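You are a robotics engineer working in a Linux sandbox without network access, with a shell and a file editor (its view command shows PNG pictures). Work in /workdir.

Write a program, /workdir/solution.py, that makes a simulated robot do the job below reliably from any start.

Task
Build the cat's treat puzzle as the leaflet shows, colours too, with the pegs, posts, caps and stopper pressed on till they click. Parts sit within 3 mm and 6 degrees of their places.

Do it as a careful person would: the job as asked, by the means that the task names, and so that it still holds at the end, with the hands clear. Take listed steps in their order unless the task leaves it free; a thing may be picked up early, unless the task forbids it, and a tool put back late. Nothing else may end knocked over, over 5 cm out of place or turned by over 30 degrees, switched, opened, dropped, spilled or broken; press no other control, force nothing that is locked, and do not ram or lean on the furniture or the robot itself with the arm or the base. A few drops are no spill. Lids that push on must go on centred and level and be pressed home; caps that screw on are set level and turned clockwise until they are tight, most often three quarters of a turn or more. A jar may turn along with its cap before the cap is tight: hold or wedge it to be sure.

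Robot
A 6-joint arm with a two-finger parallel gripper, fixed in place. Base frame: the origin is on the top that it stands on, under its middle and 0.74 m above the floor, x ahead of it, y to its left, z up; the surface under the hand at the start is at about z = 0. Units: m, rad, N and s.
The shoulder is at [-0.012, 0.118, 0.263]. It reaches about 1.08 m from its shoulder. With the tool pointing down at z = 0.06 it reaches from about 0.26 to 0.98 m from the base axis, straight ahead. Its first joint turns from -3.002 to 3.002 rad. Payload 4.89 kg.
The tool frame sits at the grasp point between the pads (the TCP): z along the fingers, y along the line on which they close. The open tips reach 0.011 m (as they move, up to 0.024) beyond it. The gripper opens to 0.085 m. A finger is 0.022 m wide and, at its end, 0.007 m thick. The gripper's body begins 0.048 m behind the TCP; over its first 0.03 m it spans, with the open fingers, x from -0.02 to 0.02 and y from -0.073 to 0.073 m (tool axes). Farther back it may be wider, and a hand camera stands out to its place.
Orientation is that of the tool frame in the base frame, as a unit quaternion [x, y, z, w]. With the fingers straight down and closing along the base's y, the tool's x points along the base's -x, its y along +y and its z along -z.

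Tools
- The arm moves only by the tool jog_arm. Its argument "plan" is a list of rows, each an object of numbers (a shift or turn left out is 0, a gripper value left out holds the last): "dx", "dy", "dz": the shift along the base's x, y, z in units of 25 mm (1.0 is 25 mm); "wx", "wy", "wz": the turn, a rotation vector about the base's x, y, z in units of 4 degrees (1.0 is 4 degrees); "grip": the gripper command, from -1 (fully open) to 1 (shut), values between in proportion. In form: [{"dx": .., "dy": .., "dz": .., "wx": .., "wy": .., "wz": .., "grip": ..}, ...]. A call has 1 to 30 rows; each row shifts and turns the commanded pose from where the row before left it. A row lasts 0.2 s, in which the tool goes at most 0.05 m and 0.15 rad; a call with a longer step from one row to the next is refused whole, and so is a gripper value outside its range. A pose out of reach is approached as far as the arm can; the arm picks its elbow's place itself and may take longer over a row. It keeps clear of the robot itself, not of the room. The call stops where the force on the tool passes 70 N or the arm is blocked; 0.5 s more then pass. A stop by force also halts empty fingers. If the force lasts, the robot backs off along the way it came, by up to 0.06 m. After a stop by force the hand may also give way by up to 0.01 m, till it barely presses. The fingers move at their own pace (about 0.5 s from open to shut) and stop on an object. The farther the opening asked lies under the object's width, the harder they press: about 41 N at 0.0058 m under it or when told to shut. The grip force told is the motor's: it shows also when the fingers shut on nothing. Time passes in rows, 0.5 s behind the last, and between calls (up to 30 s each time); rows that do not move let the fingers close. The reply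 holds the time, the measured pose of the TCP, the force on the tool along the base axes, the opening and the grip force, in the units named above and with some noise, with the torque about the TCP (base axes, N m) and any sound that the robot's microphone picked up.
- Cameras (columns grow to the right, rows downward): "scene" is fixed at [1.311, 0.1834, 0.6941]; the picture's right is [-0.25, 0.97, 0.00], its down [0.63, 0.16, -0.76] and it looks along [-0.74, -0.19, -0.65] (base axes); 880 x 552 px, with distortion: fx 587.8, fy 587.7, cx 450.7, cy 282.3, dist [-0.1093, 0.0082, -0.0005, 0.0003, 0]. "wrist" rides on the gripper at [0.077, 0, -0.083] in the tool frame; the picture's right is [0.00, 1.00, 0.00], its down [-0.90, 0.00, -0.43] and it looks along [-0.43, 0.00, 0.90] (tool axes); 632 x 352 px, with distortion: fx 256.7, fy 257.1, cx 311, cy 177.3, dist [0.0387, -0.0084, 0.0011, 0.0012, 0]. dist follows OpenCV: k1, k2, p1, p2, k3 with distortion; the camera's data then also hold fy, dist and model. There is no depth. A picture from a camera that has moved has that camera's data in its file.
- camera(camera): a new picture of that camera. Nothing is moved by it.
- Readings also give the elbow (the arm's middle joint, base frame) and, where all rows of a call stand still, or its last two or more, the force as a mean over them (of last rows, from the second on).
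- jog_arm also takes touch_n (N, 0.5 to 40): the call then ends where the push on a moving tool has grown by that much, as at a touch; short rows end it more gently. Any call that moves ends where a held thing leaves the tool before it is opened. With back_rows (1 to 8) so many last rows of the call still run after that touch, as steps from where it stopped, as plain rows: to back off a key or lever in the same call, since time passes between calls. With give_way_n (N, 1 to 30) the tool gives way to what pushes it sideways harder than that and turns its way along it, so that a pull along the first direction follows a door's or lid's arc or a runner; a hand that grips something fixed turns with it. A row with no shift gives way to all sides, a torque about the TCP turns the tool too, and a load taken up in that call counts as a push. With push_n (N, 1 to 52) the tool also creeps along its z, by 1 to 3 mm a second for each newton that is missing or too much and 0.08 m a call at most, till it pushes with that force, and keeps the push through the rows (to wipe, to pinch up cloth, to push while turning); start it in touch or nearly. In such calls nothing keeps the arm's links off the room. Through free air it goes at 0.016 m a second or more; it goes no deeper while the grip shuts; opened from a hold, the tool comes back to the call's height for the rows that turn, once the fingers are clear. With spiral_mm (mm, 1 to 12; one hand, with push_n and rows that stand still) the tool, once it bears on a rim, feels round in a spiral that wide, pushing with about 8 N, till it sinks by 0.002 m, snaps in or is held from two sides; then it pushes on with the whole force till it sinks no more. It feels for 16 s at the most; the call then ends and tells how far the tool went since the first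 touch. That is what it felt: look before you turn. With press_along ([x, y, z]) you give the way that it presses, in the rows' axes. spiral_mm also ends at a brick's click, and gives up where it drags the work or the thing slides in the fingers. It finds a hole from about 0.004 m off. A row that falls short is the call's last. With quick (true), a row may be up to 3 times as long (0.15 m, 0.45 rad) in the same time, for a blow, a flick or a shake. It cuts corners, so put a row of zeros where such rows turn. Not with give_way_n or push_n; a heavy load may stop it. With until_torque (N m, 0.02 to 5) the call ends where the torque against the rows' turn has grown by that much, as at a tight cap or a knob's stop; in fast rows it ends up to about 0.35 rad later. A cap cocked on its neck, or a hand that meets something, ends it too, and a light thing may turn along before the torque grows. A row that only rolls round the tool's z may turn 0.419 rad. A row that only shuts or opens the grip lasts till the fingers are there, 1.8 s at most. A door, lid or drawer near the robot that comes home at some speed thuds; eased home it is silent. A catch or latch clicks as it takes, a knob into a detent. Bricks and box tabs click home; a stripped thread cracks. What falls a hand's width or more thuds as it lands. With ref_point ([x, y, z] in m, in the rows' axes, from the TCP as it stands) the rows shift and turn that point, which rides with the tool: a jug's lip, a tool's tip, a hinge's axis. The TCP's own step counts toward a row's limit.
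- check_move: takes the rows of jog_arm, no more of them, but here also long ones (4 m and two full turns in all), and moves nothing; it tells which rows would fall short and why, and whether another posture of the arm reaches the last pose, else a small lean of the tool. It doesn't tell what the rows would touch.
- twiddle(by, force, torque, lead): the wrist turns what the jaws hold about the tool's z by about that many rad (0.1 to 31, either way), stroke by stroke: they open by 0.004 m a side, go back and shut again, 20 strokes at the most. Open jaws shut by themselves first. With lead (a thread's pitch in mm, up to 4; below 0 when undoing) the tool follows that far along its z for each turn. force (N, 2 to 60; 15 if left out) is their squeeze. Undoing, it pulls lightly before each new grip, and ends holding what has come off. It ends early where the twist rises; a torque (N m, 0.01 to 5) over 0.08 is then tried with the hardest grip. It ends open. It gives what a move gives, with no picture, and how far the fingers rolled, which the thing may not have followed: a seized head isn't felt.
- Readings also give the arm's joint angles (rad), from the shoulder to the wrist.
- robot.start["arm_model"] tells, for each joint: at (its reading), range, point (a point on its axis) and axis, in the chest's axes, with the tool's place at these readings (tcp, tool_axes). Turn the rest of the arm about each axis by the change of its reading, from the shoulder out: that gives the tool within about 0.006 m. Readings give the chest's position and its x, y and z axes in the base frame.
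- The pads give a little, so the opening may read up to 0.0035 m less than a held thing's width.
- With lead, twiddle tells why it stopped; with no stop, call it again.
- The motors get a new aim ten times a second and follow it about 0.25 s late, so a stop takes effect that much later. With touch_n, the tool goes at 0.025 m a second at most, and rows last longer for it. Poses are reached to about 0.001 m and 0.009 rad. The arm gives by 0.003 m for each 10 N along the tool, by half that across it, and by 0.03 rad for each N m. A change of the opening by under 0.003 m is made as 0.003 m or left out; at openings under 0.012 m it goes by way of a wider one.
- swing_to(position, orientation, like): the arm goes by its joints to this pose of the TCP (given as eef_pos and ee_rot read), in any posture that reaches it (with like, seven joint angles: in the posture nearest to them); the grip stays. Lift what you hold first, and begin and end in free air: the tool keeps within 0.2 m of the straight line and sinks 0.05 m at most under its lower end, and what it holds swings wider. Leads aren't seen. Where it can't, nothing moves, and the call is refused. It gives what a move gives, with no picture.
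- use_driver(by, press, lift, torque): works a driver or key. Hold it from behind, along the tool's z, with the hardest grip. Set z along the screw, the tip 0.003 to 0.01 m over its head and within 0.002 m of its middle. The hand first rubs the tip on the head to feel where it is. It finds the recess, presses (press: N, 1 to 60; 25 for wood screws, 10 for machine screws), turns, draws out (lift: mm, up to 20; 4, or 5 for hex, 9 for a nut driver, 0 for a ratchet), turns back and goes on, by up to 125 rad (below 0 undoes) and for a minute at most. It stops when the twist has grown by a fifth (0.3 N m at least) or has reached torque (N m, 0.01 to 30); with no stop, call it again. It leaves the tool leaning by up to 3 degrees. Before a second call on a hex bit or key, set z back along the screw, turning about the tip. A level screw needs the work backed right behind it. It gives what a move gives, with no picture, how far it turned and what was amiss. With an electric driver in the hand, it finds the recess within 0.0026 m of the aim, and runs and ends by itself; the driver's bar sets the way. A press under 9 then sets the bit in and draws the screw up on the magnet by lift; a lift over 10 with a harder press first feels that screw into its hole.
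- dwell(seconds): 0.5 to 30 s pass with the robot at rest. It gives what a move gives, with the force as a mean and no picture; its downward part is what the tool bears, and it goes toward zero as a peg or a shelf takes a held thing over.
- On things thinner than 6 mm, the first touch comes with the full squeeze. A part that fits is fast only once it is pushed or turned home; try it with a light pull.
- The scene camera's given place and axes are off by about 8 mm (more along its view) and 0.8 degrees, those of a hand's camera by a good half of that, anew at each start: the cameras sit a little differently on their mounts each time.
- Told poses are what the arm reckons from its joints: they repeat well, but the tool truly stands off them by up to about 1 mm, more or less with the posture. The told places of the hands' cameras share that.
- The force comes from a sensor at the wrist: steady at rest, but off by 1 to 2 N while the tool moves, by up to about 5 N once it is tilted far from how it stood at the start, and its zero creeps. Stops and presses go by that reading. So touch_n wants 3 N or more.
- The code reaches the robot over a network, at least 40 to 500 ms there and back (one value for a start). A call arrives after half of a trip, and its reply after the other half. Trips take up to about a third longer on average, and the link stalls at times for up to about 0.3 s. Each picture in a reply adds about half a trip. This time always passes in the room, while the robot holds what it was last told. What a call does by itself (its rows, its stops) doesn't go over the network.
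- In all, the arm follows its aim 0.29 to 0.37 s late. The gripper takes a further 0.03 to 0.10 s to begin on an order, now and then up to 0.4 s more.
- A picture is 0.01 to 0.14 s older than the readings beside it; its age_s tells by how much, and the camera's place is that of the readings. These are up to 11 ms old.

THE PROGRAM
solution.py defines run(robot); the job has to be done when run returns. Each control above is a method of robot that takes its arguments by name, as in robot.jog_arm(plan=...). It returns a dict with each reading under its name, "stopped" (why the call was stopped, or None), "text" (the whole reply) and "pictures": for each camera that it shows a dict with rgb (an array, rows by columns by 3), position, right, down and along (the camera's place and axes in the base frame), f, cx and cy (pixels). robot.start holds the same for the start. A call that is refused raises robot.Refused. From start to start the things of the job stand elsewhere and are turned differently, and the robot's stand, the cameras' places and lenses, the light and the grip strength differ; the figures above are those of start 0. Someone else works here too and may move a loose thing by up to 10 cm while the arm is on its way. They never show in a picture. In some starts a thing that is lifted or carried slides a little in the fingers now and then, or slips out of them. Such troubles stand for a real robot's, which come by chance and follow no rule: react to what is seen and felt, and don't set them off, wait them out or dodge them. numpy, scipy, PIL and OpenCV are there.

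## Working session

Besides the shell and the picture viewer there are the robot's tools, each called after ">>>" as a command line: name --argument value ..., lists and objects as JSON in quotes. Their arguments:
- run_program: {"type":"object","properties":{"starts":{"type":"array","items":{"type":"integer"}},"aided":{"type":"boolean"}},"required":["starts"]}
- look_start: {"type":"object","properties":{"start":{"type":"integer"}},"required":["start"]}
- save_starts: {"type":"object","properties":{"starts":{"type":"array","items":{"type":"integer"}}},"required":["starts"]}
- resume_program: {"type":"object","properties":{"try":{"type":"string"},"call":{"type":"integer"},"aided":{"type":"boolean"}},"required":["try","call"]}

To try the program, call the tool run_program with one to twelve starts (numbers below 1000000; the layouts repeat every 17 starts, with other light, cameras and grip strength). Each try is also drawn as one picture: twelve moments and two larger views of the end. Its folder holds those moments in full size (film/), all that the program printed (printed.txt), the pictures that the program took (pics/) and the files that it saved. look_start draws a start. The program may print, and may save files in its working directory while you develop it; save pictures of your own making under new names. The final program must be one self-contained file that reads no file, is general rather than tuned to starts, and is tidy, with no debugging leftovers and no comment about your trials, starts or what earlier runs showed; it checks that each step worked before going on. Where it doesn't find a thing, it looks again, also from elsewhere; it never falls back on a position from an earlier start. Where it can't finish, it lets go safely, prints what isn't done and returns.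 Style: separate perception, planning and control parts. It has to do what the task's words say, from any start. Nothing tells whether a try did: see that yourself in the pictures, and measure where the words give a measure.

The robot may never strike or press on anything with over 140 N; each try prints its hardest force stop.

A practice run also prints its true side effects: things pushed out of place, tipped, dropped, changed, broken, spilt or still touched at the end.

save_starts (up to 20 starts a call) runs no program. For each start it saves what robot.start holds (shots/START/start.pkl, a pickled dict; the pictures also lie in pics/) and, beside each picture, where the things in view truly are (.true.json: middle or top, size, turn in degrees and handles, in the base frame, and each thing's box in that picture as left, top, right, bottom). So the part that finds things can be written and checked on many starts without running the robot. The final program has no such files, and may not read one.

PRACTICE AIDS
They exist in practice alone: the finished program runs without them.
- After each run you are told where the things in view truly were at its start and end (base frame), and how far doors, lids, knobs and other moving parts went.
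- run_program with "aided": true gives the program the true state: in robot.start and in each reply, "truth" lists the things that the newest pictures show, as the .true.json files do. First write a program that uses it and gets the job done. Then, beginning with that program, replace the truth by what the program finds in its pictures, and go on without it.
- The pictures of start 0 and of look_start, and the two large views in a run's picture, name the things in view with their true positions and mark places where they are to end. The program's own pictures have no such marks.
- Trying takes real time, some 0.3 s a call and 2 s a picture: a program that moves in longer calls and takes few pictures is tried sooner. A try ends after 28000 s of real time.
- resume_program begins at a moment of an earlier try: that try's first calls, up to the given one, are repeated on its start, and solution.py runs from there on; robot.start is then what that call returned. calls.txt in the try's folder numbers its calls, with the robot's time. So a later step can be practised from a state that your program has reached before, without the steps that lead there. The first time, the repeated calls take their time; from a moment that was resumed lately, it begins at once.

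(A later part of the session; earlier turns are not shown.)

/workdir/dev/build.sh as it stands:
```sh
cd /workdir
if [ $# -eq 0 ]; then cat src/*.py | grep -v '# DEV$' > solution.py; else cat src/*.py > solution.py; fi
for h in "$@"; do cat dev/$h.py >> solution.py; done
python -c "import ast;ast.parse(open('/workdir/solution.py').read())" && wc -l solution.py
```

```bash
cd /workdir && ls && wc -l solution.py src/*.py
```

```text
dev
pics
runs
shots
solution.py
src
start0
  2874 solution.py
   108 src/00_geometry.py
   479 src/10_models.py
   425 src/20_vision.py
   282 src/30_finding.py
   266 src/40_motion.py
   390 src/50_grasps.py
   243 src/60_control.py
   264 src/70_survey.py
   450 src/80_build.py
  5781 total
```

```bash
cd /workdir && cp -r src dev/src_031 && cp solution.py dev/solution_031.py && sh dev/build.sh && cmp solution.py dev/solution_031.py && echo same && grep -n "def plan_carry" -A70 src/*.py | head -150
```

```text
2874 solution.py
same
src/50_grasps.py:65:def plan_carry(room, start, goal, opening, load):
src/50_grasps.py-66-    """Poses of a way on which a held part keeps close over what it passes, so that it could not fall far; None if the
src/50_grasps.py-67-    arm has no such way."""
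src/50_grasps.py-68-    ends = np.array([start, goal])
src/50_grasps.py-69-    relief, hand, skin = Relief(room.things, ends[:, :3, 3]), hand_cloud(round(opening, 3)), apply(load.pose, load.shape.skin)
src/50_grasps.py-70-    line = np.array([start] + glide(start, goal, laps_between(room.arm, start, goal), pace=0.2))
src/50_grasps.py-71-    steps, span = np.arange(len(line)), (goal - start)[:3, 3] * (1, 1, 0)
src/50_grasps.py-72-    ways = []
src/50_grasps.py-73-    for bow in (0, 0.12, -0.12, 0.25, -0.25):
src/50_grasps.py-74-        way = line.copy()
src/50_grasps.py-75-        way[:, :3, 3] += np.outer(np.sin(np.linspace(0, np.pi, len(line))), bow * np.cross(Z, span))
src/50_grasps.py-76-        fingers, part = (cloud @ way[:, :3, :3].transpose(0, 2, 1) + way[:, None, :3, 3] for cloud in (hand, skin))
src/50_grasps.py-77-        foot = part[..., 2].min(axis=1)
src/50_grasps.py-78-        need = way[:, 2, 3] + np.max([relief.depth(fingers).max(axis=1) + 4 * MM, relief.depth(part).max(axis=1) + 14 * MM,
src/50_grasps.py-79-                                      BOARD.high[2] + 20 * MM - foot], axis=0)
src/50_grasps.py-80-        heights = (need - 0.01 * np.maximum(np.abs(steps[:, None] - steps) - 1, 0)).max(axis=1)
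src/50_grasps.py-81-        cost = (foot + heights - way[:, 2, 3]).mean() + 0.03 * abs(bow)
src/50_grasps.py-82-        way[:, 2, 3] = heights
src/50_grasps.py-83-        ways.append((cost, [*glide(start, way[0], pace=0.2), *way[1:], *glide(way[-1], goal, pace=0.2)]))
src/50_grasps.py-84-    for _, way in sorted(ways, key=lambda way: way[0]):
src/50_grasps.py-85-        if room.arm_room(ends)[1] >= 0 and room.arm_passes(np.array([start] + way), ends):
src/50_grasps.py-86-            return way
src/50_grasps.py-87-    return None
src/50_grasps.py-88-
src/50_grasps.py-89-
src/50_grasps.py-90-@dataclass(eq=False)
src/50_grasps.py-91-class Grasps:
src/50_grasps.py-92-    """Ways to hold a part by one pinch: tool poses in the part's frame, and their costs."""
src/50_grasps.py-93-    pinch: Pinch
src/50_grasps.py-94-    poses: np.ndarray
src/50_grasps.py-95-    costs: np.ndarray
src/50_grasps.py-96-
src/50_grasps.py-97-
src/50_grasps.py-98-def pad_contact(patch, tips, x, z):
src/50_grasps.py-99-    """For pads with their tips at some points: how many of a patch's points they cover, over what extent and where."""
src/50_grasps.py-100-    u, v = (patch @ x)[None] - (tips @ x)[:, None], (tips @ z)[:, None] - (patch @ z)[None]
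src/50_grasps.py-101-    covered = (np.abs(u) < 9.6 * MM) & (v > 1.4 * MM) & (v < 34 * MM)
src/50_grasps.py-102-    share = covered / np.maximum(covered.sum(axis=1, keepdims=True), 1)
src/50_grasps.py-103-    middle = share @ patch
src/50_grasps.py-104-    extent = np.sqrt(12 * np.maximum(share @ (patch ** 2).sum(axis=1) - (middle ** 2).sum(axis=1), 0))
src/50_grasps.py-105-    return covered.sum(axis=1), extent, (share * u).sum(axis=1), middle
src/50_grasps.py-106-
src/50_grasps.py-107-
src/50_grasps.py-108-@functools.lru_cache(maxsize=None)
src/50_grasps.py-109-def grasps_of(shape, pinch):
src/50_grasps.py-110-    low, high = np.array(pinch.low) * MM, np.array(pinch.high) * MM
src/50_grasps.py-111-    endwise, beyond = abs(pinch.line[2]) > 0.5, 13 * MM * (np.abs(pinch.line) < 0.5)
src/50_grasps.py-112-    step = 1.5 * MM if shape.is_round else 2.5 * MM
src/50_grasps.py-113-    patch, tips = lattice(low, high, step * 2 / 3), lattice(low - beyond, high + beyond, step)
src/50_grasps.py-114-    full_count = len(lattice(np.zeros(3), np.minimum(high - low, 19 * MM), step * 2 / 3))
src/50_grasps.py-115-    full_extent = min(20 * MM, 0.9 * np.linalg.norm(high - low))
src/50_grasps.py-116-    cloud = hand_cloud(round((pinch.width + 5) * MM, 4))
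src/50_grasps.py-117-    cloud = cloud[cloud[:, 2] > -60 * MM]
src/50_grasps.py-118-    poses, costs = [], []
src/50_grasps.py-119-    for pitch in [0] if endwise and shape.is_round else np.arange(-180, 180, 5) * DEG:
src/50_grasps.py-120-        z = rot(pinch.line * pitch) @ (X if endwise else -Z)
src/50_grasps.py-121-        R = np.c_[np.cross(pinch.line, z), pinch.line, z]
src/50_grasps.py-122-        count, extent, aside, middle = pad_contact(patch, tips, R[:, 0], z)
src/50_grasps.py-123-        cost = (pinch.penalty + 2 * ramp(extent, full_extent, 0) + 3.5 * ramp(count, full_count, 0) + 50 * np.abs(aside)
src/50_grasps.py-124-                + 70 * np.hypot(*middle[:, :2].T) + 0.3 * (pitch != 0) + np.arccos(abs(np.cos(pitch))))
src/50_grasps.py-125-        keep = np.flatnonzero(extent > 0.38 * full_extent)
src/50_grasps.py-126-        origins = tips[keep] - tip_reach(pinch.width * MM) * z
src/50_grasps.py-127-        free = shape.distance((origins[:, None] + cloud @ R.T).reshape(-1, 3)).reshape(len(keep), -1).min(axis=1) > 1.9 * MM
src/50_grasps.py-128-        poses += [pose(origin, R) for origin in origins[free]]
src/50_grasps.py-129-        costs += list(cost[keep[free]])
src/50_grasps.py-130-    return Grasps(pinch, np.array(poses), np.array(costs))
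src/50_grasps.py-131-
src/50_grasps.py-132-
src/50_grasps.py-133-def usual_grasps(part):
src/50_grasps.py-134-    return [grasps_of(part.shape, pinch) for pinch in part.shape.pinches]
src/50_grasps.py-135-
```

```bash
cd /workdir && cat src/80_build.py
```

```text
# ======================================================================================
# Control: building
# ======================================================================================

CLEAR_OF_HOLE = 0.018           # the height over a hole's mouth from which the hand takes a last look
PEG_DRIFT = 7 * MM              # a peg that has slid farther between the pads would swing at a touch
TIP_PUSHES = (25, 38, 52)       # N
GRIP_PUSHES = (0.35, 0.62, 0.78)    # as shares of the grip's force; a part slides between the pads under a harder push
TAPS = np.array([(2, 0), (-2, 0), (1, 1.7), (-1, -1.7), (-1, 1.7), (1, -1.7), (4, 0), (-4, 0), (3, 1.7), (-3, -1.7),
                 (3, -1.7), (-3, 1.7)]) * MM        # along the pads and across them


class Builder:
    def __init__(self, robot):
        self.table, self.hand = Table(), Hand(robot)
        self.pilot = Pilot(self.hand, self.table)
        self.surveyor = Surveyor(self.pilot)
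        self.places = []
        self.latched = set()                    # the places at which a part has clicked
        self.stuck = set()                      # those at which pressing did not get it home
        self.spots = []                         # free spots for putting the held part down
        self.vain_grips = []                    # the tool poses in which taking a part has failed
        self.setbacks = 0                       # since the last part went home
        self.parkings = 0                       # likewise
        self.shoves = 0
        self.misses = 0                         # vain tries to seat the held part
        self.sure_hold = True                   # whether it is known how the held part sits; if not, it is put down
        self.in_doubt = False                   # whether setbacks suggest that things no longer lie as they were seen

    def is_done(self, place):
        return place in self.table.seated and (place in self.latched or not place.clicks)

    def build(self):
        steps = self.surveyor.survey()
        self.places = [place for step in steps for place in step]
        for _ in range(3):
            for step in steps:
                self.do_step(step)
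            self.surveyor.retried(self.inspect)
            if all(map(self.is_done, self.places)):
                return

    def do_step(self, step):
        self.setbacks, self.parkings, self.vain_grips = 0, 0, []
        for _ in range(10 + 10 * len(step)):
            todo = [place for place in step if not self.is_done(place) and set(place.bases) <= set(self.table.seated)]
            if not todo and not self.pilot.load or self.setbacks > 7:
                break
            try:
                unlatched = [place for place in todo if place in self.table.seated]
                if self.pilot.load:
                    self.deliver(todo)
                elif unlatched:
                    self.press_home(unlatched[0])
                elif not self.fetch(todo):
                    break
            except Setback as setback:
                print(f"setback: {setback}")
                self.setbacks += 1
                self.in_doubt |= self.setbacks % 4 == 3
                self.pilot.check_load()
        self.let_go()

    # ---- taking a part

    def fetch(self, places):
        """Takes a part for one of some places, or one that is in its way; tells whether there is any to take."""
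        table, shapes = self.table, list(dict.fromkeys(place.shape for place in places))
        self.pilot.rise()
        self.surveyor.watch_leaflet()
        if self.in_doubt and self.setbacks:
            self.in_doubt = False
            self.surveyor.resurvey()
        for shape in [s for s in table.last_seen if table.missing(s) > 0]:
            self.surveyor.hunt(shape)
            table.last_seen.pop(shape)
        if not any(t.shape in shapes for t in table.loose) and not any(self.surveyor.hunt(shape) for shape in shapes):
            return False
        parts = [t for t in table.loose if t.shape in shapes]
        parts.sort(key=lambda t: (t.tilt < 15 * DEG, -t.pose[2, 3] // 0.008, np.linalg.norm(t.centre - table.board.centre)))
        first, neighbours = self.setbacks // 2 % len(parts), self.neighbours(parts, places)
        blockers = [t for place in places for t in table.in_the_way(place) if t not in parts]
        if self.take_any(blockers + neighbours * (self.parkings % 5 == 4), []) \
                or self.take_any(parts[first:] + parts[:first], places) \
                or any(self.shove(tray, part) for tray in table.trays for part in parts if part in table.loose) \
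                or self.take_any(blockers + parts, [], makeshift_grasps) or self.take_any(neighbours, []):
            return True
        raise Setback("no part can be taken as things lie")

    def neighbours(self, parts, places):
        """The other loose parts that lie nearest to some parts or places."""
        points = [t.centre for t in parts] + [self.table.home(place).centre for place in places]
        distances = {t: t.distance(np.array(points)).min() for t in self.table.loose if t not in parts}
        return [t for t in sorted(distances, key=distances.get) if distances[t] < 0.1][:3]

    def shove(self, tray, part):
        """Pushes a tray a little away from a part that lies close beside it; tells whether there is a way to."""
        hand, pilot = self.hand, self.pilot
        if self.shoves > 1 or tray.bears(part) or part.distance(apply(tray.pose, TRAY.surface)).min() > 0.025:
            return False
        pilot.rise()
        hand.set_opening(0)
        ways = plan_shoves(pilot.room(), hand.tool, tray, part)
        try:
            start, end = pilot.go(ways, lambda way: (shifted(way[0], 0.03 * Z), way[1]))
        except NoWay:
            return False
        hand.settle(shifted(start, 0.03 * Z))
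        if hand.feel(start, 4):
            raise Setback("the fingers did not get down beside the tray")
        self.shoves += 1
        hand.feel(end, 25, 3 * MM)
        print("   shoved", (hand.tool - start)[:3, 3] * 1e3, (end - start)[:3, 3] * 1e3, hand.force - hand.idle_force)  # DEV
        hand.feel(shifted(hand.tool, unit((start - end)[:3, 3]) * 5 * MM), 25)
        self.surveyor.resurvey()
        return True

    def take_any(self, parts, places, repertoire=usual_grasps):
        return any(part in self.table.loose and self.take(part, places, repertoire) for part in parts)

    def take(self, part, places, repertoire):
        """Picks a part up so that it can be seated, or else put down better; tells whether there is a way to."""
        table, views = self.table, self.surveyor.examine(part)
        if views is None:
            raise Setback(f"the {part.shape.name} is not where it was")
        print("  take", part.shape.name, "tilt", round(part.tilt / DEG), part.centre * 1e3)  # DEV
        for place in places:
            if place.shape is part.shape and place not in self.stuck and self.sits_in(part, place):
                table.loose.remove(part)
                table.seated.append(place)
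                return True
        self.spots, self.sure_hold = [], table.knows_attitude(part) and repertoire is usual_grasps
        if self.sure_hold and self.take_for(part, home_goals(table, part, places), views, repertoire):
            return True
        self.spots = self.surveyor.find_spots(part.centre)
        return self.take_for(part, parking_goals(part.shape, self.spots, part.tilt + 10 * DEG), views, repertoire)

    def take_for(self, part, goals, views, repertoire):
        """Picks a part up so that it can be left at one of some goals; tells whether there is a way to."""
        stops = varied(plan_pickups(self.pilot.room(part), self.hand.tool, part, goals, repertoire), self.vain_grips)
        try:
            stop = self.pilot.go(stops, lambda stop: (stop.hover, stop.tool), lambda stop: stop.opening)
        except NoWay:
            return False
        print("   pick w", stop.pinch.width, "open", round(stop.opening * 1e3), "cost", round(stop.cost, 1), "lean", round(angle_between(stop.tool[:3, 2], -Z) / DEG), "to", stop.goal.place and stop.goal.place.spot)  # DEV
        try:
            self.close_on(part, stop, views)
        except Setback:
            self.vain_grips.append(stop.tool)
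            raise
        return True

    def close_on(self, part, stop, views):
        """From over a part: takes a last look, goes down round it, grips it and lifts it."""
        table, hand, shape = self.table, self.hand, part.shape
        hand.settle(stop.hover)
        view, others = hand.wrist_view(), table.besides(part)
        now = table.settled(shape, stop.part.pose, views + [view] * 2, others, (4, 3, 2, 1.5))
        now.pose = spun_like(now.pose, stop.part.pose) if shape.is_round else now.pose
        last = judged(shape, now.pose, [view], others, shaded=True)
        print("      hover", round(now.score, 2), round(last.score, 2), round(last.seen), (now.centre - stop.part.centre) * 1e3, round(gap(now.pose, stop.part.pose)[1] / DEG, 1))  # DEV
        if last.score < LOST and last.seen > 30 or np.linalg.norm(now.centre - stop.part.centre) > 4 * MM:
            raise Setback(f"the {shape.name} has moved")
        tool = shifted(stop.tool, (now.centre - stop.part.centre) * (1, 1, 0))
        hand.settle(shifted(tool, Z * (hand.tool[2, 3] - tool[2, 3])), Z * tip_reach(stop.opening))
        aim = shifted(hand.tool, Z * (tool[2, 3] - hand.tool[2, 3]))
        touched = hand.feel(shifted(aim, 6 * MM * Z), 5) or hand.feel(aim, 4, 2 * MM)
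        if touched: print("      touch at", round((hand.tool[2, 3] - aim[2, 3]) * 1e3, 1))  # DEV
        if hand.tool[2, 3] > aim[2, 3] + 2.5 * MM:
            raise Setback(f"the fingers did not get down round the {shape.name}")
        if touched:
            hand.withdraw(2 * MM)
        hand.set_opening(0)
        print("      grip", round(hand.opening * 1e3, 1), hand.force - hand.idle_force, (hand.tool - tool)[:3, 3] * 1e3)  # DEV
        if not -4.5 * MM < hand.opening - stop.pinch.width * MM < 1.5 * MM:
            hand.set_opening(stop.opening)
            raise Setback(f"the fingers did not get hold of the {shape.name}")
        table.loose.remove(part)
        self.pilot.hold(Thing(shape, inverse(hand.tool) @ now.pose), stop.pinch)
        self.misses = 0

    # ---- setting a part down

    def deliver(self, places):
        """Seats the held part in one of some places, or else puts it down where it can be taken better."""
        pilot, places = self.pilot, places if self.sure_hold else []
        goals = home_goals(self.table, pilot.load, places)
        stops = list(itertools.islice(plan_deliveries(pilot.room(), self.hand.tool, pilot.load, pilot.pinch, goals), 12))
        dangles = pilot.load.shape in PEGS.values() and pilot.drift > PEG_DRIFT
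        if (self.misses == 3 or dangles or not stops) and self.park(places):
            return
        if not stops:
            raise Setback(f"there is no room to set the {pilot.load.shape.name} down")
        first = 2 * self.misses % len(stops)
        self.seat(stops[first:] + stops[:first])

    def seat(self, stops):
        table, hand, pilot = self.table, self.hand, self.pilot

        def ends(stop):
            return shifted(stop.tool, Z * (stop.goal.place.depth * MM + CLEAR_OF_HOLE)), stop.tool

        try:
            stop = pilot.carry(stops, ends) if self.misses < 2 else pilot.go(stops, ends)
        except Setback:
            self.misses += 1
            raise
        place, spin = stop.goal.place, inverse(table.board.pose) @ stop.goal.pose
        print("   seat", place.spot, "cost", round(stop.cost, 1), "lean", round(angle_between(stop.tool[:3, 2], -Z) / DEG))  # DEV
        hand.settle(ends(stop)[0])
        view, (slid, swung) = pilot.look_at_load()
        if not self.surveyor.track(table.board, [view], [Thing(place.shape, hand.tool @ pilot.load.pose)]):
            self.surveyor.resurvey()
            raise Setback("the board has been moved")
        home = table.board.pose @ spin
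        if slid > 3 * MM or swung > 3 * DEG or gap(home, stop.goal.pose)[0] > 3 * MM:
            return
        self.misses += 1
        self.insert(place, home)
        self.release(stop.opening, stop.hover[2, 3] - stop.tool[2, 3])
        table.seated.append(place)
        self.stuck.discard(place)
        if hand.clicked and place.clicks:
            self.latched.add(place)
        else:
            self.verify(place, self.look_at(place) if place.may_cock else [hand.wrist_view()])
        self.setbacks = self.parkings = 0

    def insert(self, place, home):
        """Lowers the held part into its hole, feels for the hole if it meets the rim, and pushes it home. The farther
        a peg has slid, the less the hand's height alone tells whether it is in."""
        hand, held, is_peg = self.hand, self.pilot.load.pose, place.shape in PEGS.values()
        tool, catch = home @ inverse(held), place.catch * MM - is_peg * max(self.pilot.drift - 2 * MM, 0)

        def height():
            return (hand.tool @ held)[2, 3] - home[2, 3]

        def descend(to, force, step):
            return hand.feel(shifted(hand.tool, Z * (to - height())), force, step)

        hand.clicked = False
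        hand.settle(shifted(tool, Z * height()), held[:3, 3])
        print("      aim error", (hand.tool @ held - home)[:2, 3] * 1e3, rotvec((hand.tool @ held)[:3, :3] @ home[:3, :3].T) / DEG)  # DEV
        if not descend(place.depth * MM + 4 * MM, 5, 5 * MM):
            descend(-4 * MM, 11 if is_peg else 4, 2 * MM)
        print("      touch", round(height() * 1e3, 1), hand.force - hand.idle_force, hand.clicked)  # DEV
        found = hand.clicked or height() < catch
        if not found and height() < place.depth * MM + 6 * MM:
            found = self.tap_for_hole(tool, catch) if is_peg else self.circle_for_hole(tool, place)
        self.pilot.check_load()
        if not found or not self.pilot.load:
            hand.relax()
            raise Setback(f"the {place.shape.name} did not go into its place")
        for share in GRIP_PUSHES if place.clicks else GRIP_PUSHES[:1]:
            if height() > -3 * MM:
                hand.push(share * hand.squeeze)
                print("      push", round(share * hand.squeeze), round(height() * 1e3, 1), hand.force - hand.idle_force, hand.clicked)  # DEV
            if hand.clicked:
                break

    def circle_for_hole(self, home, place):
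        """Rubs the held part round on the rim of its hole; home is the hand's pose with the part in place."""
        hand, rim = self.hand, self.hand.tool[2, 3]
        hand.push(10, 5, spiral_mm=4)
        print("      SPIRAL", (hand.tool - home)[:3, 3] * 1e3, hand.force - hand.idle_force, hand.clicked, str(hand.reply["stopped"])[17:50])  # DEV
        return hand.tool[2, 3] < max(home[2, 3] + place.catch * MM, rim - place.depth * MM + 2.5 * MM)

    def tap_for_hole(self, home, catch):
        """Sets a peg down here and there round its hole, since rubbing would swing it between the pads."""
        hand, across = self.hand, unit(home[:3, 1] * (1, 1, 0))
        over, taps = shifted(home, Z * (hand.tool[2, 3] - home[2, 3] + 8 * MM)), [(hand.tool[2, 3], np.zeros(3))]
        for offset in TAPS @ (np.cross(across, Z), across):
            hand.tap(shifted(over, offset), 0.016, 11)
            taps.append((hand.tool[2, 3], offset))
            print("      tap", offset[:2] * 1e3, (hand.tool - home)[:3, 3] * 1e3, hand.force - hand.idle_force, hand.clicked)  # DEV
            (lowest, best), highest = min(taps, key=lambda tap: tap[0]), max(height for height, _ in taps)
            if hand.clicked or lowest < max(home[2, 3] + catch, highest - 4 * MM):
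                if best is not offset:
                    hand.tap(shifted(over, best), 0.016, 11)
                return hand.tool[2, 3] < lowest + 2 * MM
        return False

    def release(self, opening, rise):
        self.hand.relax()
        self.hand.set_opening(opening)
        self.pilot.load = None
        self.hand.withdraw(rise)

    def sits_in(self, part, place):
        home = self.table.board.pose @ place.pose
        turned = 0 if part.shape.is_round else abs(wrap(2 * (yaw_of(part.pose) - yaw_of(home)))) / 2
        offset = part.centre - apply(home, part.shape.centre)
        slack = place.catch / 3.6 if place.clicks else 0.65
        return (np.hypot(*offset[:2]) < max(2, 1.7 * slack) * MM and -2.5 * MM < offset[2] < 3.5 * slack * MM
                and max(part.tilt, turned) < max(5.5, 3.3 * slack) * DEG)

    def round_about(self, place):
        """All things but the part in a place."""
        home = self.table.home(place).pose
        return [t for t in self.table.besides(None) if not np.allclose(t.pose, home)]

    def look_at(self, place):
        """Near views of a place from three sides."""
        point = self.table.home(place).centre
        views = self.pilot.look_round(point, 3, self.round_about(place))
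        self.surveyor.refresh(views, point)
        return views

    def fit_at(self, place, views):
        """The part in a place, at whatever height and tilt some views show it."""
        home, others = self.table.home(place).pose, self.round_about(place)
        return max((fit(place.shape, shifted(home, Z * rise), views, LOOSE, others, (6, 4, 3, 2, 1.5))
                    for rise in (0, place.depth * MM / 2, place.depth * MM)), key=lambda t: t.score)

    def verify(self, place, views):
        """Makes sure that a part sits in its place; if it does not, it counts as loose again."""
        table, firm = self.table, stiffness((0.3, 0.3, 0.2), (0.5, 0.5, 0.5))
        part = self.fit_at(place, views) if len(views) > 2 else \
            fit(place.shape, table.home(place).pose, views, firm, self.round_about(place), (3, 2, 1.5), shaded=True)
        print("      verify", place.shape.name, len(views), round(part.score, 2), round(part.seen), (part.pose - table.home(place).pose)[:3, 3] * 1e3, round(gap(part.pose, table.home(place).pose)[1] / DEG, 1))  # DEV
        if part.score < LIKELY or not self.sits_in(part, place):
            part = self.fit_at(place, self.look_at(place))
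            print("      verify again", round(part.score, 2), round(part.seen), (part.pose - table.home(place).pose)[:3, 3] * 1e3, round(gap(part.pose, table.home(place).pose)[1] / DEG, 1))  # DEV
        if part.score > LOST and self.sits_in(part, place):
            return
        table.seated.remove(place)
        self.latched.discard(place)
        if part.score > LIKELY:
            table.loose.append(part)
        else:
            self.table.lose(part)
        raise Setback(f"{place} does not sit right")

    def press_home(self, place):
        """Presses a seated part with the shut fingertips until it clicks."""
        table, hand, pilot = self.table, self.hand, self.pilot
        pilot.rise()
        hand.set_opening(0)
        others = [table.home(other) for other in table.seated if other is not place] + table.loose + table.slabs
        tools = plan_presses(Room(hand.arm, others), hand.tool, table.home(place))
        tool = pilot.go(tools, lambda T: (shifted(T, Z * CLEAR_OF_HOLE), T))
        before = table.board.pose
        hand.settle(shifted(tool, Z * CLEAR_OF_HOLE))
        if not self.surveyor.track(table.board, [hand.wrist_view()]):
            self.surveyor.resurvey()
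            raise Setback("the board has been moved")
        tool = table.board.pose @ inverse(before) @ tool
        hand.settle(shifted(tool, Z * CLEAR_OF_HOLE), Z * tip_reach(0))
        hand.clicked = False
        touched = hand.feel(shifted(hand.tool, Z * (tool[2, 3] - hand.tool[2, 3] - 4 * MM)), 4, 2 * MM)
        print("   press", place.spot, "touch", round((hand.tool - tool)[2, 3] * 1e3, 1))  # DEV
        for force in TIP_PUSHES if touched else ():
            if not hand.clicked and -3 * MM < hand.tool[2, 3] - tool[2, 3] < (place.catch + 1) * MM:
                hand.push(force, 10)
                print("      push", force, round((hand.tool - tool)[2, 3] * 1e3, 1), hand.force - hand.idle_force, hand.clicked)  # DEV
        is_home = hand.clicked or touched and abs(hand.tool[2, 3] - tool[2, 3]) < 2 * MM
        hand.relax()
        hand.withdraw(0.025)
        if not hand.clicked:
            self.verify(place, [hand.wrist_view()])
        if is_home:
            if not hand.clicked:
                print(f"{place} is pressed home, though no click was heard")
            self.latched.add(place)
            return
        self.stuck.add(place)
        table.seated.remove(place)
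        table.loose.append(table.home(place))
        raise Setback(f"{place} did not click")

    def park(self, places=()):
        """Puts the held part down on a tray, if possible so that it can be taken for one of some places; tells whether
        there is a way to."""
        hand, pilot, shape = self.hand, self.pilot, self.pilot.load.shape
        self.spots = self.spots or self.surveyor.find_spots(hand.tool[:3, 3])
        homes = home_goals(self.table, pilot.load, places)
        stops = plan_parkings(pilot.room(), hand.tool, pilot.load, pilot.pinch, self.spots, homes)
        if not stops:
            return False
        stop = pilot.carry(stops, lambda stop: (shifted(stop.tool, 0.025 * Z), stop.tool))
        print("   park", stop.part.centre * 1e3, "tilt", round(stop.part.tilt / DEG), "cost", round(stop.cost, 1), "lean", round(angle_between(stop.tool[:3, 2], -Z) / DEG))  # DEV
        hand.settle(shifted(stop.tool, 0.025 * Z))
        slid, swung = pilot.look_at_load()[1]
        if slid > 3 * MM or swung > 6 * DEG:
            return True
        if not hand.feel(shifted(hand.tool, -0.02 * Z), 4):
            hand.feel(shifted(hand.tool, -0.01 * Z), 3, 1.5 * MM)
        part = Thing(shape, hand.tool @ pilot.load.pose)
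        print("      down", (part.pose - stop.part.pose)[:3, 3] * 1e3, hand.force - hand.idle_force)  # DEV
        self.table.loose.append(part)
        if self.sure_hold:
            self.table.laid.append(part.pose)
        self.release(stop.opening, stop.hover[2, 3] - stop.tool[2, 3])
        self.spots = []
        self.parkings += 1
        return True

    def let_go(self):
        """Leaves the hand empty: the held part goes on a tray, or failing that on whatever is under it."""
        for _ in range(3):
            try:
                if self.pilot.load:
                    self.park()
            except Setback as setback:
                print(f"setback: {setback}")
                self.pilot.check_load()
        if self.pilot.load:
            self.hand.feel(shifted(self.hand.tool, -Z * lowest_point(self.hand.tool, self.hand.opening, self.pilot.load)), 4)
            self.table.lose(Thing(self.pilot.load.shape, self.hand.tool @ self.pilot.load.pose))
            self.release(self.hand.opening + 0.01, 0.03)

    # ---- the end

    def inspect(self):
        """Looks over the board; whatever no longer sits in its place counts as loose again."""
        table = self.table
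        views = self.pilot.look_over(levelled(table.board.pose) @ flat_pose(0, 0, 0.03, np.pi / 2))
        self.surveyor.refresh(views, table.board.centre)
        covered = {base for place in table.seated for base in place.bases}
        for place in [p for p in table.seated if p not in self.latched | covered]:
            try:
                self.verify(place, views_of(table.home(place).centre, views))
            except Setback as setback:
                print(f"setback: {setback}")

    def finish(self):
        """Lets go, takes the hand clear, and tells what is not done."""
        try:
            self.let_go()
            self.hand.withdraw(max(0.25 - self.hand.tool[2, 3], 0.01))
            self.hand.set_opening(WIDE)
        except Setback as setback:
            print(f"setback: {setback}")
        undone = [place for place in self.places if not self.is_done(place)]
        for place in undone:
            print(f"not done: {place}" + (" has not clicked" if place in self.table.seated else ""))
        if not undone:
            print("the puzzle is built" if self.places else "not done: nothing is built")


def run(robot):
    builder = Builder(robot)
    try:
        builder.build()
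    except Setback as setback:
        print(f"giving up: {setback}")
    finally:
        builder.finish()
```

```bash
cd /workdir && cat src/60_control.py; sed -n 1,64p src/50_grasps.py
```

```text
# ======================================================================================
# Control: the arm, the fingers and the cameras
# ======================================================================================

STILL = {"dx": 0.0}
STIFFNESS = 3000.0              # of the arm against a push from below, N/m


class Setback(Exception):
    """A step did not work and has to be planned anew."""


class NoWay(Setback):
    """The arm has no clear way to any of the poses that it was offered."""


class Hand:
    """Moves the arm and the fingers, takes pictures, and keeps the newest readings."""

    def __init__(self, robot):
        self.robot = robot
        self.arm = Arm(robot.start["arm_model"], np.array(robot.start["chest position"]))
        self.wrist_camera, self.scene_camera = Camera(), Camera()
        self.clicked = False
        self._note(robot.start)
        self.idle_force = self.force

    def _note(self, reply):
        self.reply = reply
        self.tool = pose(reply["eef_pos"], Rotation.from_quat(reply["ee_rot"]).as_matrix())
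        self.opening = round(reply["width"], 4)
        self.force = np.array(reply["mean force"] if "mean force" in reply else reply["ft_force"])
        self.squeeze = reply["finger_force"]
        self.clicked = self.clicked or "snap" in str(reply.get("heard"))

    def _rows(self, legs):
        rows, last = [], self.tool
        for leg in legs:
            rows += [STILL] * (2 if rows else 0)
            for T in leg:
                step = np.r_[(T[:3, 3] - last[:3, 3]) / 0.025, rotvec(T[:3, :3] @ last[:3, :3].T) / (4 * DEG)]
                rows.append(dict(zip(("dx", "dy", "dz", "wx", "wy", "wz"), step.tolist())))
                last = T
        return rows

    def _jog(self, rows, per_call=30, **options):
        """Runs rows; tells whether they all ran."""
        for first in range(0, len(rows), per_call):
            try:
                self._note(self.robot.jog_arm(plan=rows[first:first + per_call], **options))
            except self.robot.Refused as refusal:
                raise Setback(f"a move was refused ({refusal})") from None
            if self.reply["stopped"]:
                return False
        return True

    def _line(self, goal, step):
        """Poses on the straight way to a goal, at most a step apart."""
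        shift, turn = goal[:3, 3] - self.tool[:3, 3], rotvec(goal[:3, :3] @ self.tool[:3, :3].T)
        count = int(np.ceil(max(np.linalg.norm(shift) / step, np.linalg.norm(turn) / (10 * step), 1)))
        shares = np.arange(1, count + 1) / count
        return [pose(self.tool[:3, 3] + t * shift, rot(t * turn) @ self.tool[:3, :3]) for t in shares]

    def can_follow(self, poses):
        picks = np.unique(np.r_[np.linspace(0, len(poses) - 1, 26).round(), max(len(poses) - 2, 0)].astype(int))
        try:
            return not self.robot.check_move(plan=self._rows([[poses[k] for k in picks]])).get("would fall short")
        except self.robot.Refused:
            return True

    def follow(self, legs):
        """Runs through free air along legs of poses, pausing at the corners between them."""
        if not self._jog(self._rows(legs) + [STILL]):
            raise Setback(f"a move was stopped ({self.reply['stopped']})")
        if legs and gap(self.tool, legs[-1][-1])[0] > 0.03:
            raise Setback("a move fell short")

    def creep(self, way):
        """Follows poses slowly, ready to stop at a light touch; tells whether it got through. The calls are short since
        the force's zero drifts as the hand tilts."""
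        return self._jog(self._rows([way]) + [STILL], 12, touch_n=4.5)

    def withdraw(self, height):
        """Goes straight up, gently at first."""
        first = min(height, 0.016)
        leg = self._line(shifted(self.tool, Z * first), 0.004)
        self.follow([leg + glide(leg[-1], shifted(leg[-1], Z * (height - first)))])

    def feel(self, goal, force, step=0.005):
        """Goes straight toward a pose until it is there or something pushes back; tells whether something did."""
        return not self._jog(self._rows([self._line(goal, step)]), touch_n=force)

    def tap(self, over, depth, force):
        """Rises, moves to a pose and goes down from there by some depth, or until something pushes back."""
        way = [shifted(self.tool, Z * (over[2, 3] - self.tool[2, 3]) * share) for share in (0.5, 1)]
        self._jog(self._rows([way, [over]]) + [STILL])
        self.feel(shifted(self.tool, -depth * Z), force, 2.5 * MM)

    def settle(self, goal, point=np.zeros(3)):
        """Corrects the pose in free air until a point of the tool is where it would be in a goal pose."""
        if gap(self.tool, goal)[1] > 0.4 * DEG:
            self._jog(self._rows([self._line(goal, 0.005)]) + [STILL])
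        for _ in range(2):
            error = apply(goal, point) - apply(self.tool, point)
            if np.abs(error[:2]).max() > 0.6 * MM or abs(error[2]) > 2 * MM:
                self._jog(self._rows([self._line(shifted(self.tool, error), 0.005)]) + [STILL])
        if np.linalg.norm(apply(goal, point) - apply(self.tool, point)) > 4 * MM:
            raise Setback("the hand does not get to its place")
        self.idle_force = self.force

    def push(self, force, rows=8, **options):
        self._jog([STILL] * rows, push_n=force, press_along=[0, 0, -1], **options)

    def relax(self):
        """Rises until the hand no longer presses down."""
        for _ in range(4):
            load = self.force[2] - self.idle_force[2]
            if load < 3:
                return
            self._jog(self._rows([self._line(shifted(self.tool, Z * max((load - 1) / STIFFNESS, MM)), 0.004)]) + [STILL])

    def set_opening(self, opening):
        if abs(opening - self.opening) > 1.5 * MM:
            self._jog([{"grip": float(np.clip(1 - 2 * opening / WIDE, -1, 1))}])

    def wrist_view(self):
        return View(self.robot.camera(camera="wrist")["pictures"]["wrist"], self.wrist_camera, self.tool, self.opening)

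    def scene_view(self):
        return View(self.robot.camera(camera="scene")["pictures"]["scene"], self.scene_camera)


class Pilot:
    """Takes the hand, with what it carries, from place to place."""

    def __init__(self, hand, table):
        self.hand, self.table = hand, table
        self.load = self.pinch = None           # the held part, in the tool frame, and how it is held
        self.gripped = None                     # its pose there when it was taken

    def hold(self, load, pinch):
        self.gripped = centred(load, pinch)
        self.load, self.pinch = Thing(load.shape, self.gripped), pinch

    @property
    def drift(self):
        """How far the held part's foot has moved in the hand since it was taken."""
        return gap(self.load.pose, self.gripped)[0]

    def room(self, *without):
        return Room(self.hand.arm, [t for t in self.table.parts + self.table.slabs if t not in without])

    def rise(self):
        height = CRUISE - lowest_point(self.hand.tool, self.hand.opening, self.load)
        if height > 3 * MM:
            self.hand.withdraw(height)

    def check_load(self):
        """Notes it if the held part has left the fingers."""
        if self.load and self.hand.opening < self.pinch.width * MM - 5 * MM:
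            print(f"the {self.load.shape.name} has slipped out")
            self.table.lose(Thing(self.load.shape, self.hand.tool @ self.load.pose))
            self.load = None

    def look_at_load(self):
        """Fits the held part to a new view; gives the view and how far the part is from where it was thought to be."""
        view = self.hand.wrist_view()
        self.check_load()
        if not self.load:
            raise Setback("the hand is empty")
        before, now = self.load, fit_load(self.load, view)
        self.load = now if now.score > LOST else before
        return view, (np.linalg.norm(self.load.centre - before.centre), gap(self.load.pose, before.pose)[1])

    def is_feasible(self, room, way):
        """Has the robot check a way that comes near to the arm's limits."""
        return room.arm_room(way).min() > 0.04 or self.hand.can_follow(way)

    def carry(self, options, ends):
        """Takes the held part to the first of some options that there is a way to, if possible low."""
        hand, room = self.hand, self.room()
        for option in options[:4]:
            goal, onward = ends(option)
            way = plan_carry(room, hand.tool, goal, hand.opening, self.load)
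            if way and self.is_feasible(room, way + [onward]):
                print("      carry", len(way), "rows, foot", np.round([1e3 * lowest_point(T, hand.opening, self.load) for T in way[::max(len(way) // 8, 1)]]))  # DEV
                if hand.creep(way):
                    return option
                print("      bump", hand.reply["stopped"], hand.force)  # DEV
                hand.withdraw(0.03)
                self.look_at_load()
                raise Setback("the carried part met something")
        return self.go(options, ends)

    def go(self, options, ends=lambda T: (T, T), opening=None):
        """Goes to the first of some options that there is a clear way to, feeling its way down; gives that option.
        Each option has two ends: the pose to go to, and one under it that the arm has to reach afterward."""
        hand, room = self.hand, self.room()
        self.rise()
        for option in itertools.islice(options, 20):
            goal, onward = ends(option)
            if opening:
                hand.set_opening(opening(option))
                self.rise()
            above = over_parts(goal, hand.opening, self.load)
            legs = plan_path(room, hand.tool, above, hand.opening, self.load)
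            if legs is not None and self.is_feasible(room, [T for leg in legs for T in leg] + [goal, onward]):
                hand.follow(legs)
                if above[2, 3] > goal[2, 3] + MM and hand.feel(goal, 8):
                    raise Setback(f"the way down was stopped ({hand.reply['stopped']})")
                return option
            print("      no way:", legs is not None)  # DEV
        raise NoWay("there is no clear way for the arm")

    def look(self, eyes, points, yaws=None):
        """A list with the view of some points from the best of some places; empty if the arm gets to none."""
        self.rise()
        if not self.load:
            self.hand.set_opening(WIDE)
        try:
            self.go(view_poses(self.room(), self.hand.tool, eyes, points, yaws))
        except Setback:
            return []
        return [self.hand.wrist_view()]

    def look_round(self, point, count, hiding):
        """Near views of a point from several sides."""
        views = []
        for _ in range(count):
            views += self.look(eyes_round(point, hiding, [v.eye for v in views]), square_grid(0.03, 0.03) + point)
        return views

    def look_over(self, frame, sides=((-1, -1), (-1, 1), (1, 1), (1, -1))):
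        """Views that together cover an area somewhat larger than a tray."""
        sides = [np.r_[side, 0] for side in sides]
        first = np.argmin([np.linalg.norm(apply(frame, side * 0.1) - self.hand.tool[:3, 3]) for side in sides])
        views = []
        for side in sides[first:] + sides[:first]:
            eye = apply(frame, side * (0.08, 0.11, 0) + 0.25 * Z)
            views += self.look(eyes_near(eye), apply(frame, square_grid(0.12, 0.06) + side * (0.03, 0.05, 0)))
        return views


# ======================================================================================
# Planning: how to take a part and how to set it down
# ======================================================================================

MOST_LEAN = 62 * DEG
GAPS_TO_TAKE = ((8 * MM, 0.0), (5 * MM, 0.35), (3 * MM, 1.0))       # beside each pad, with its cost
GAPS_TO_LEAVE = ((5 * MM, 0.0), (2.5 * MM, 0.4))
SHOVE = 0.02                                                         # how far a tray is pushed to make room


class Relief:
    """The heights of things round some points, grown by several margins: what a hand from above has to clear."""
    MARGINS = np.array([(0, -0.5), (1, 1), (2.5, 2), (4.5, 3.5), (8, 6)])       # sideways and upward, mm
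    COSTS = np.array([np.inf, 6.0, 2.4, 1.1, 0.4, 0.0])

    def __init__(self, things, points):
        self.corner = points[:, :2].min(axis=0) - 0.24
        self.size = ((np.ptp(points[:, :2], axis=0) + 0.48) / MM).astype(int)
        height = np.zeros(self.size[::-1], np.float32)
        plates = [apply(t.pose, t.shape.outline) for t in things if t.shape in (BOARD, TRAY)]
        plates += [corners(low, high)[1::2] for low, high in STAND]
        for plate in sorted(plates, key=lambda plate: plate[0, 2]):
            cells = np.round((plate[:, :2] - self.corner) / MM).astype(np.int32)
            cv2.fillConvexPoly(height, cv2.convexHull(cells), float(plate[0, 2]))
        for thing in things:
            if thing.shape not in (BOARD, TRAY):
                surface, layer = apply(thing.pose, thing.shape.surface), np.zeros_like(height)
                np.maximum.at(layer.ravel(), self._cells(surface), surface[:, 2])
                layer[[0, -1]] = layer[:, [0, -1]] = 0
                height = np.maximum(height, cv2.dilate(layer, np.ones((13, 13))) if thing.shape is LEAFLET else layer)
        self.grown = np.array([cv2.dilate(height, self._disc(r)).ravel() + up * MM for r, up in self.MARGINS], np.float32)

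    @staticmethod
    def _disc(radius):
        steps = np.arange(-int(radius), int(radius) + 1)
        return (np.hypot(*np.meshgrid(steps, steps)) <= radius + 0.01).astype(np.uint8)

    def _cells(self, points):
        u, v = (np.clip((points[..., k] - self.corner[k]) / MM + 0.5, 0, self.size[k] - 1).astype(np.int32) for k in (0, 1))
        return v * self.size[0] + u

    def clears(self, points):
        return points[..., 2] > self.grown[1, self._cells(points)]

    def depth(self, points):
        """How far points lie under the heights with their widest margins."""
        return self.grown[-1, self._cells(points)] - points[..., 2]

    def tightness(self, tools, opening):
        """For each tool pose, a cost for how near the hand comes to anything."""
        cloud, level = hand_cloud(round(opening, 3)).astype(np.float32), np.full(len(tools), len(self.MARGINS))
        for piece in (cloud[cloud[:, 2] > 0], cloud[cloud[:, 2] <= 0]):
            alive = np.flatnonzero(level)
            for rows in np.array_split(alive, len(alive) // 500 + 1):
                T = tools[rows].astype(np.float32)
                points = piece @ T[:, :3, :3].transpose(0, 2, 1) + T[:, None, :3, 3]
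                cells = self._cells(points)
                i, j = np.nonzero(points[..., 2] < self.grown[-1, cells])
                np.minimum.at(level, rows[i], (points[i, j, 2] > self.grown[:, cells[i, j]]).sum(axis=0))
        return self.COSTS[level]
```

```bash
cd /workdir && python dev/lint.py && grep -c "DEV" solution.py
```

```text
undefined []
attrs []
unused ['run']
long []
0
```

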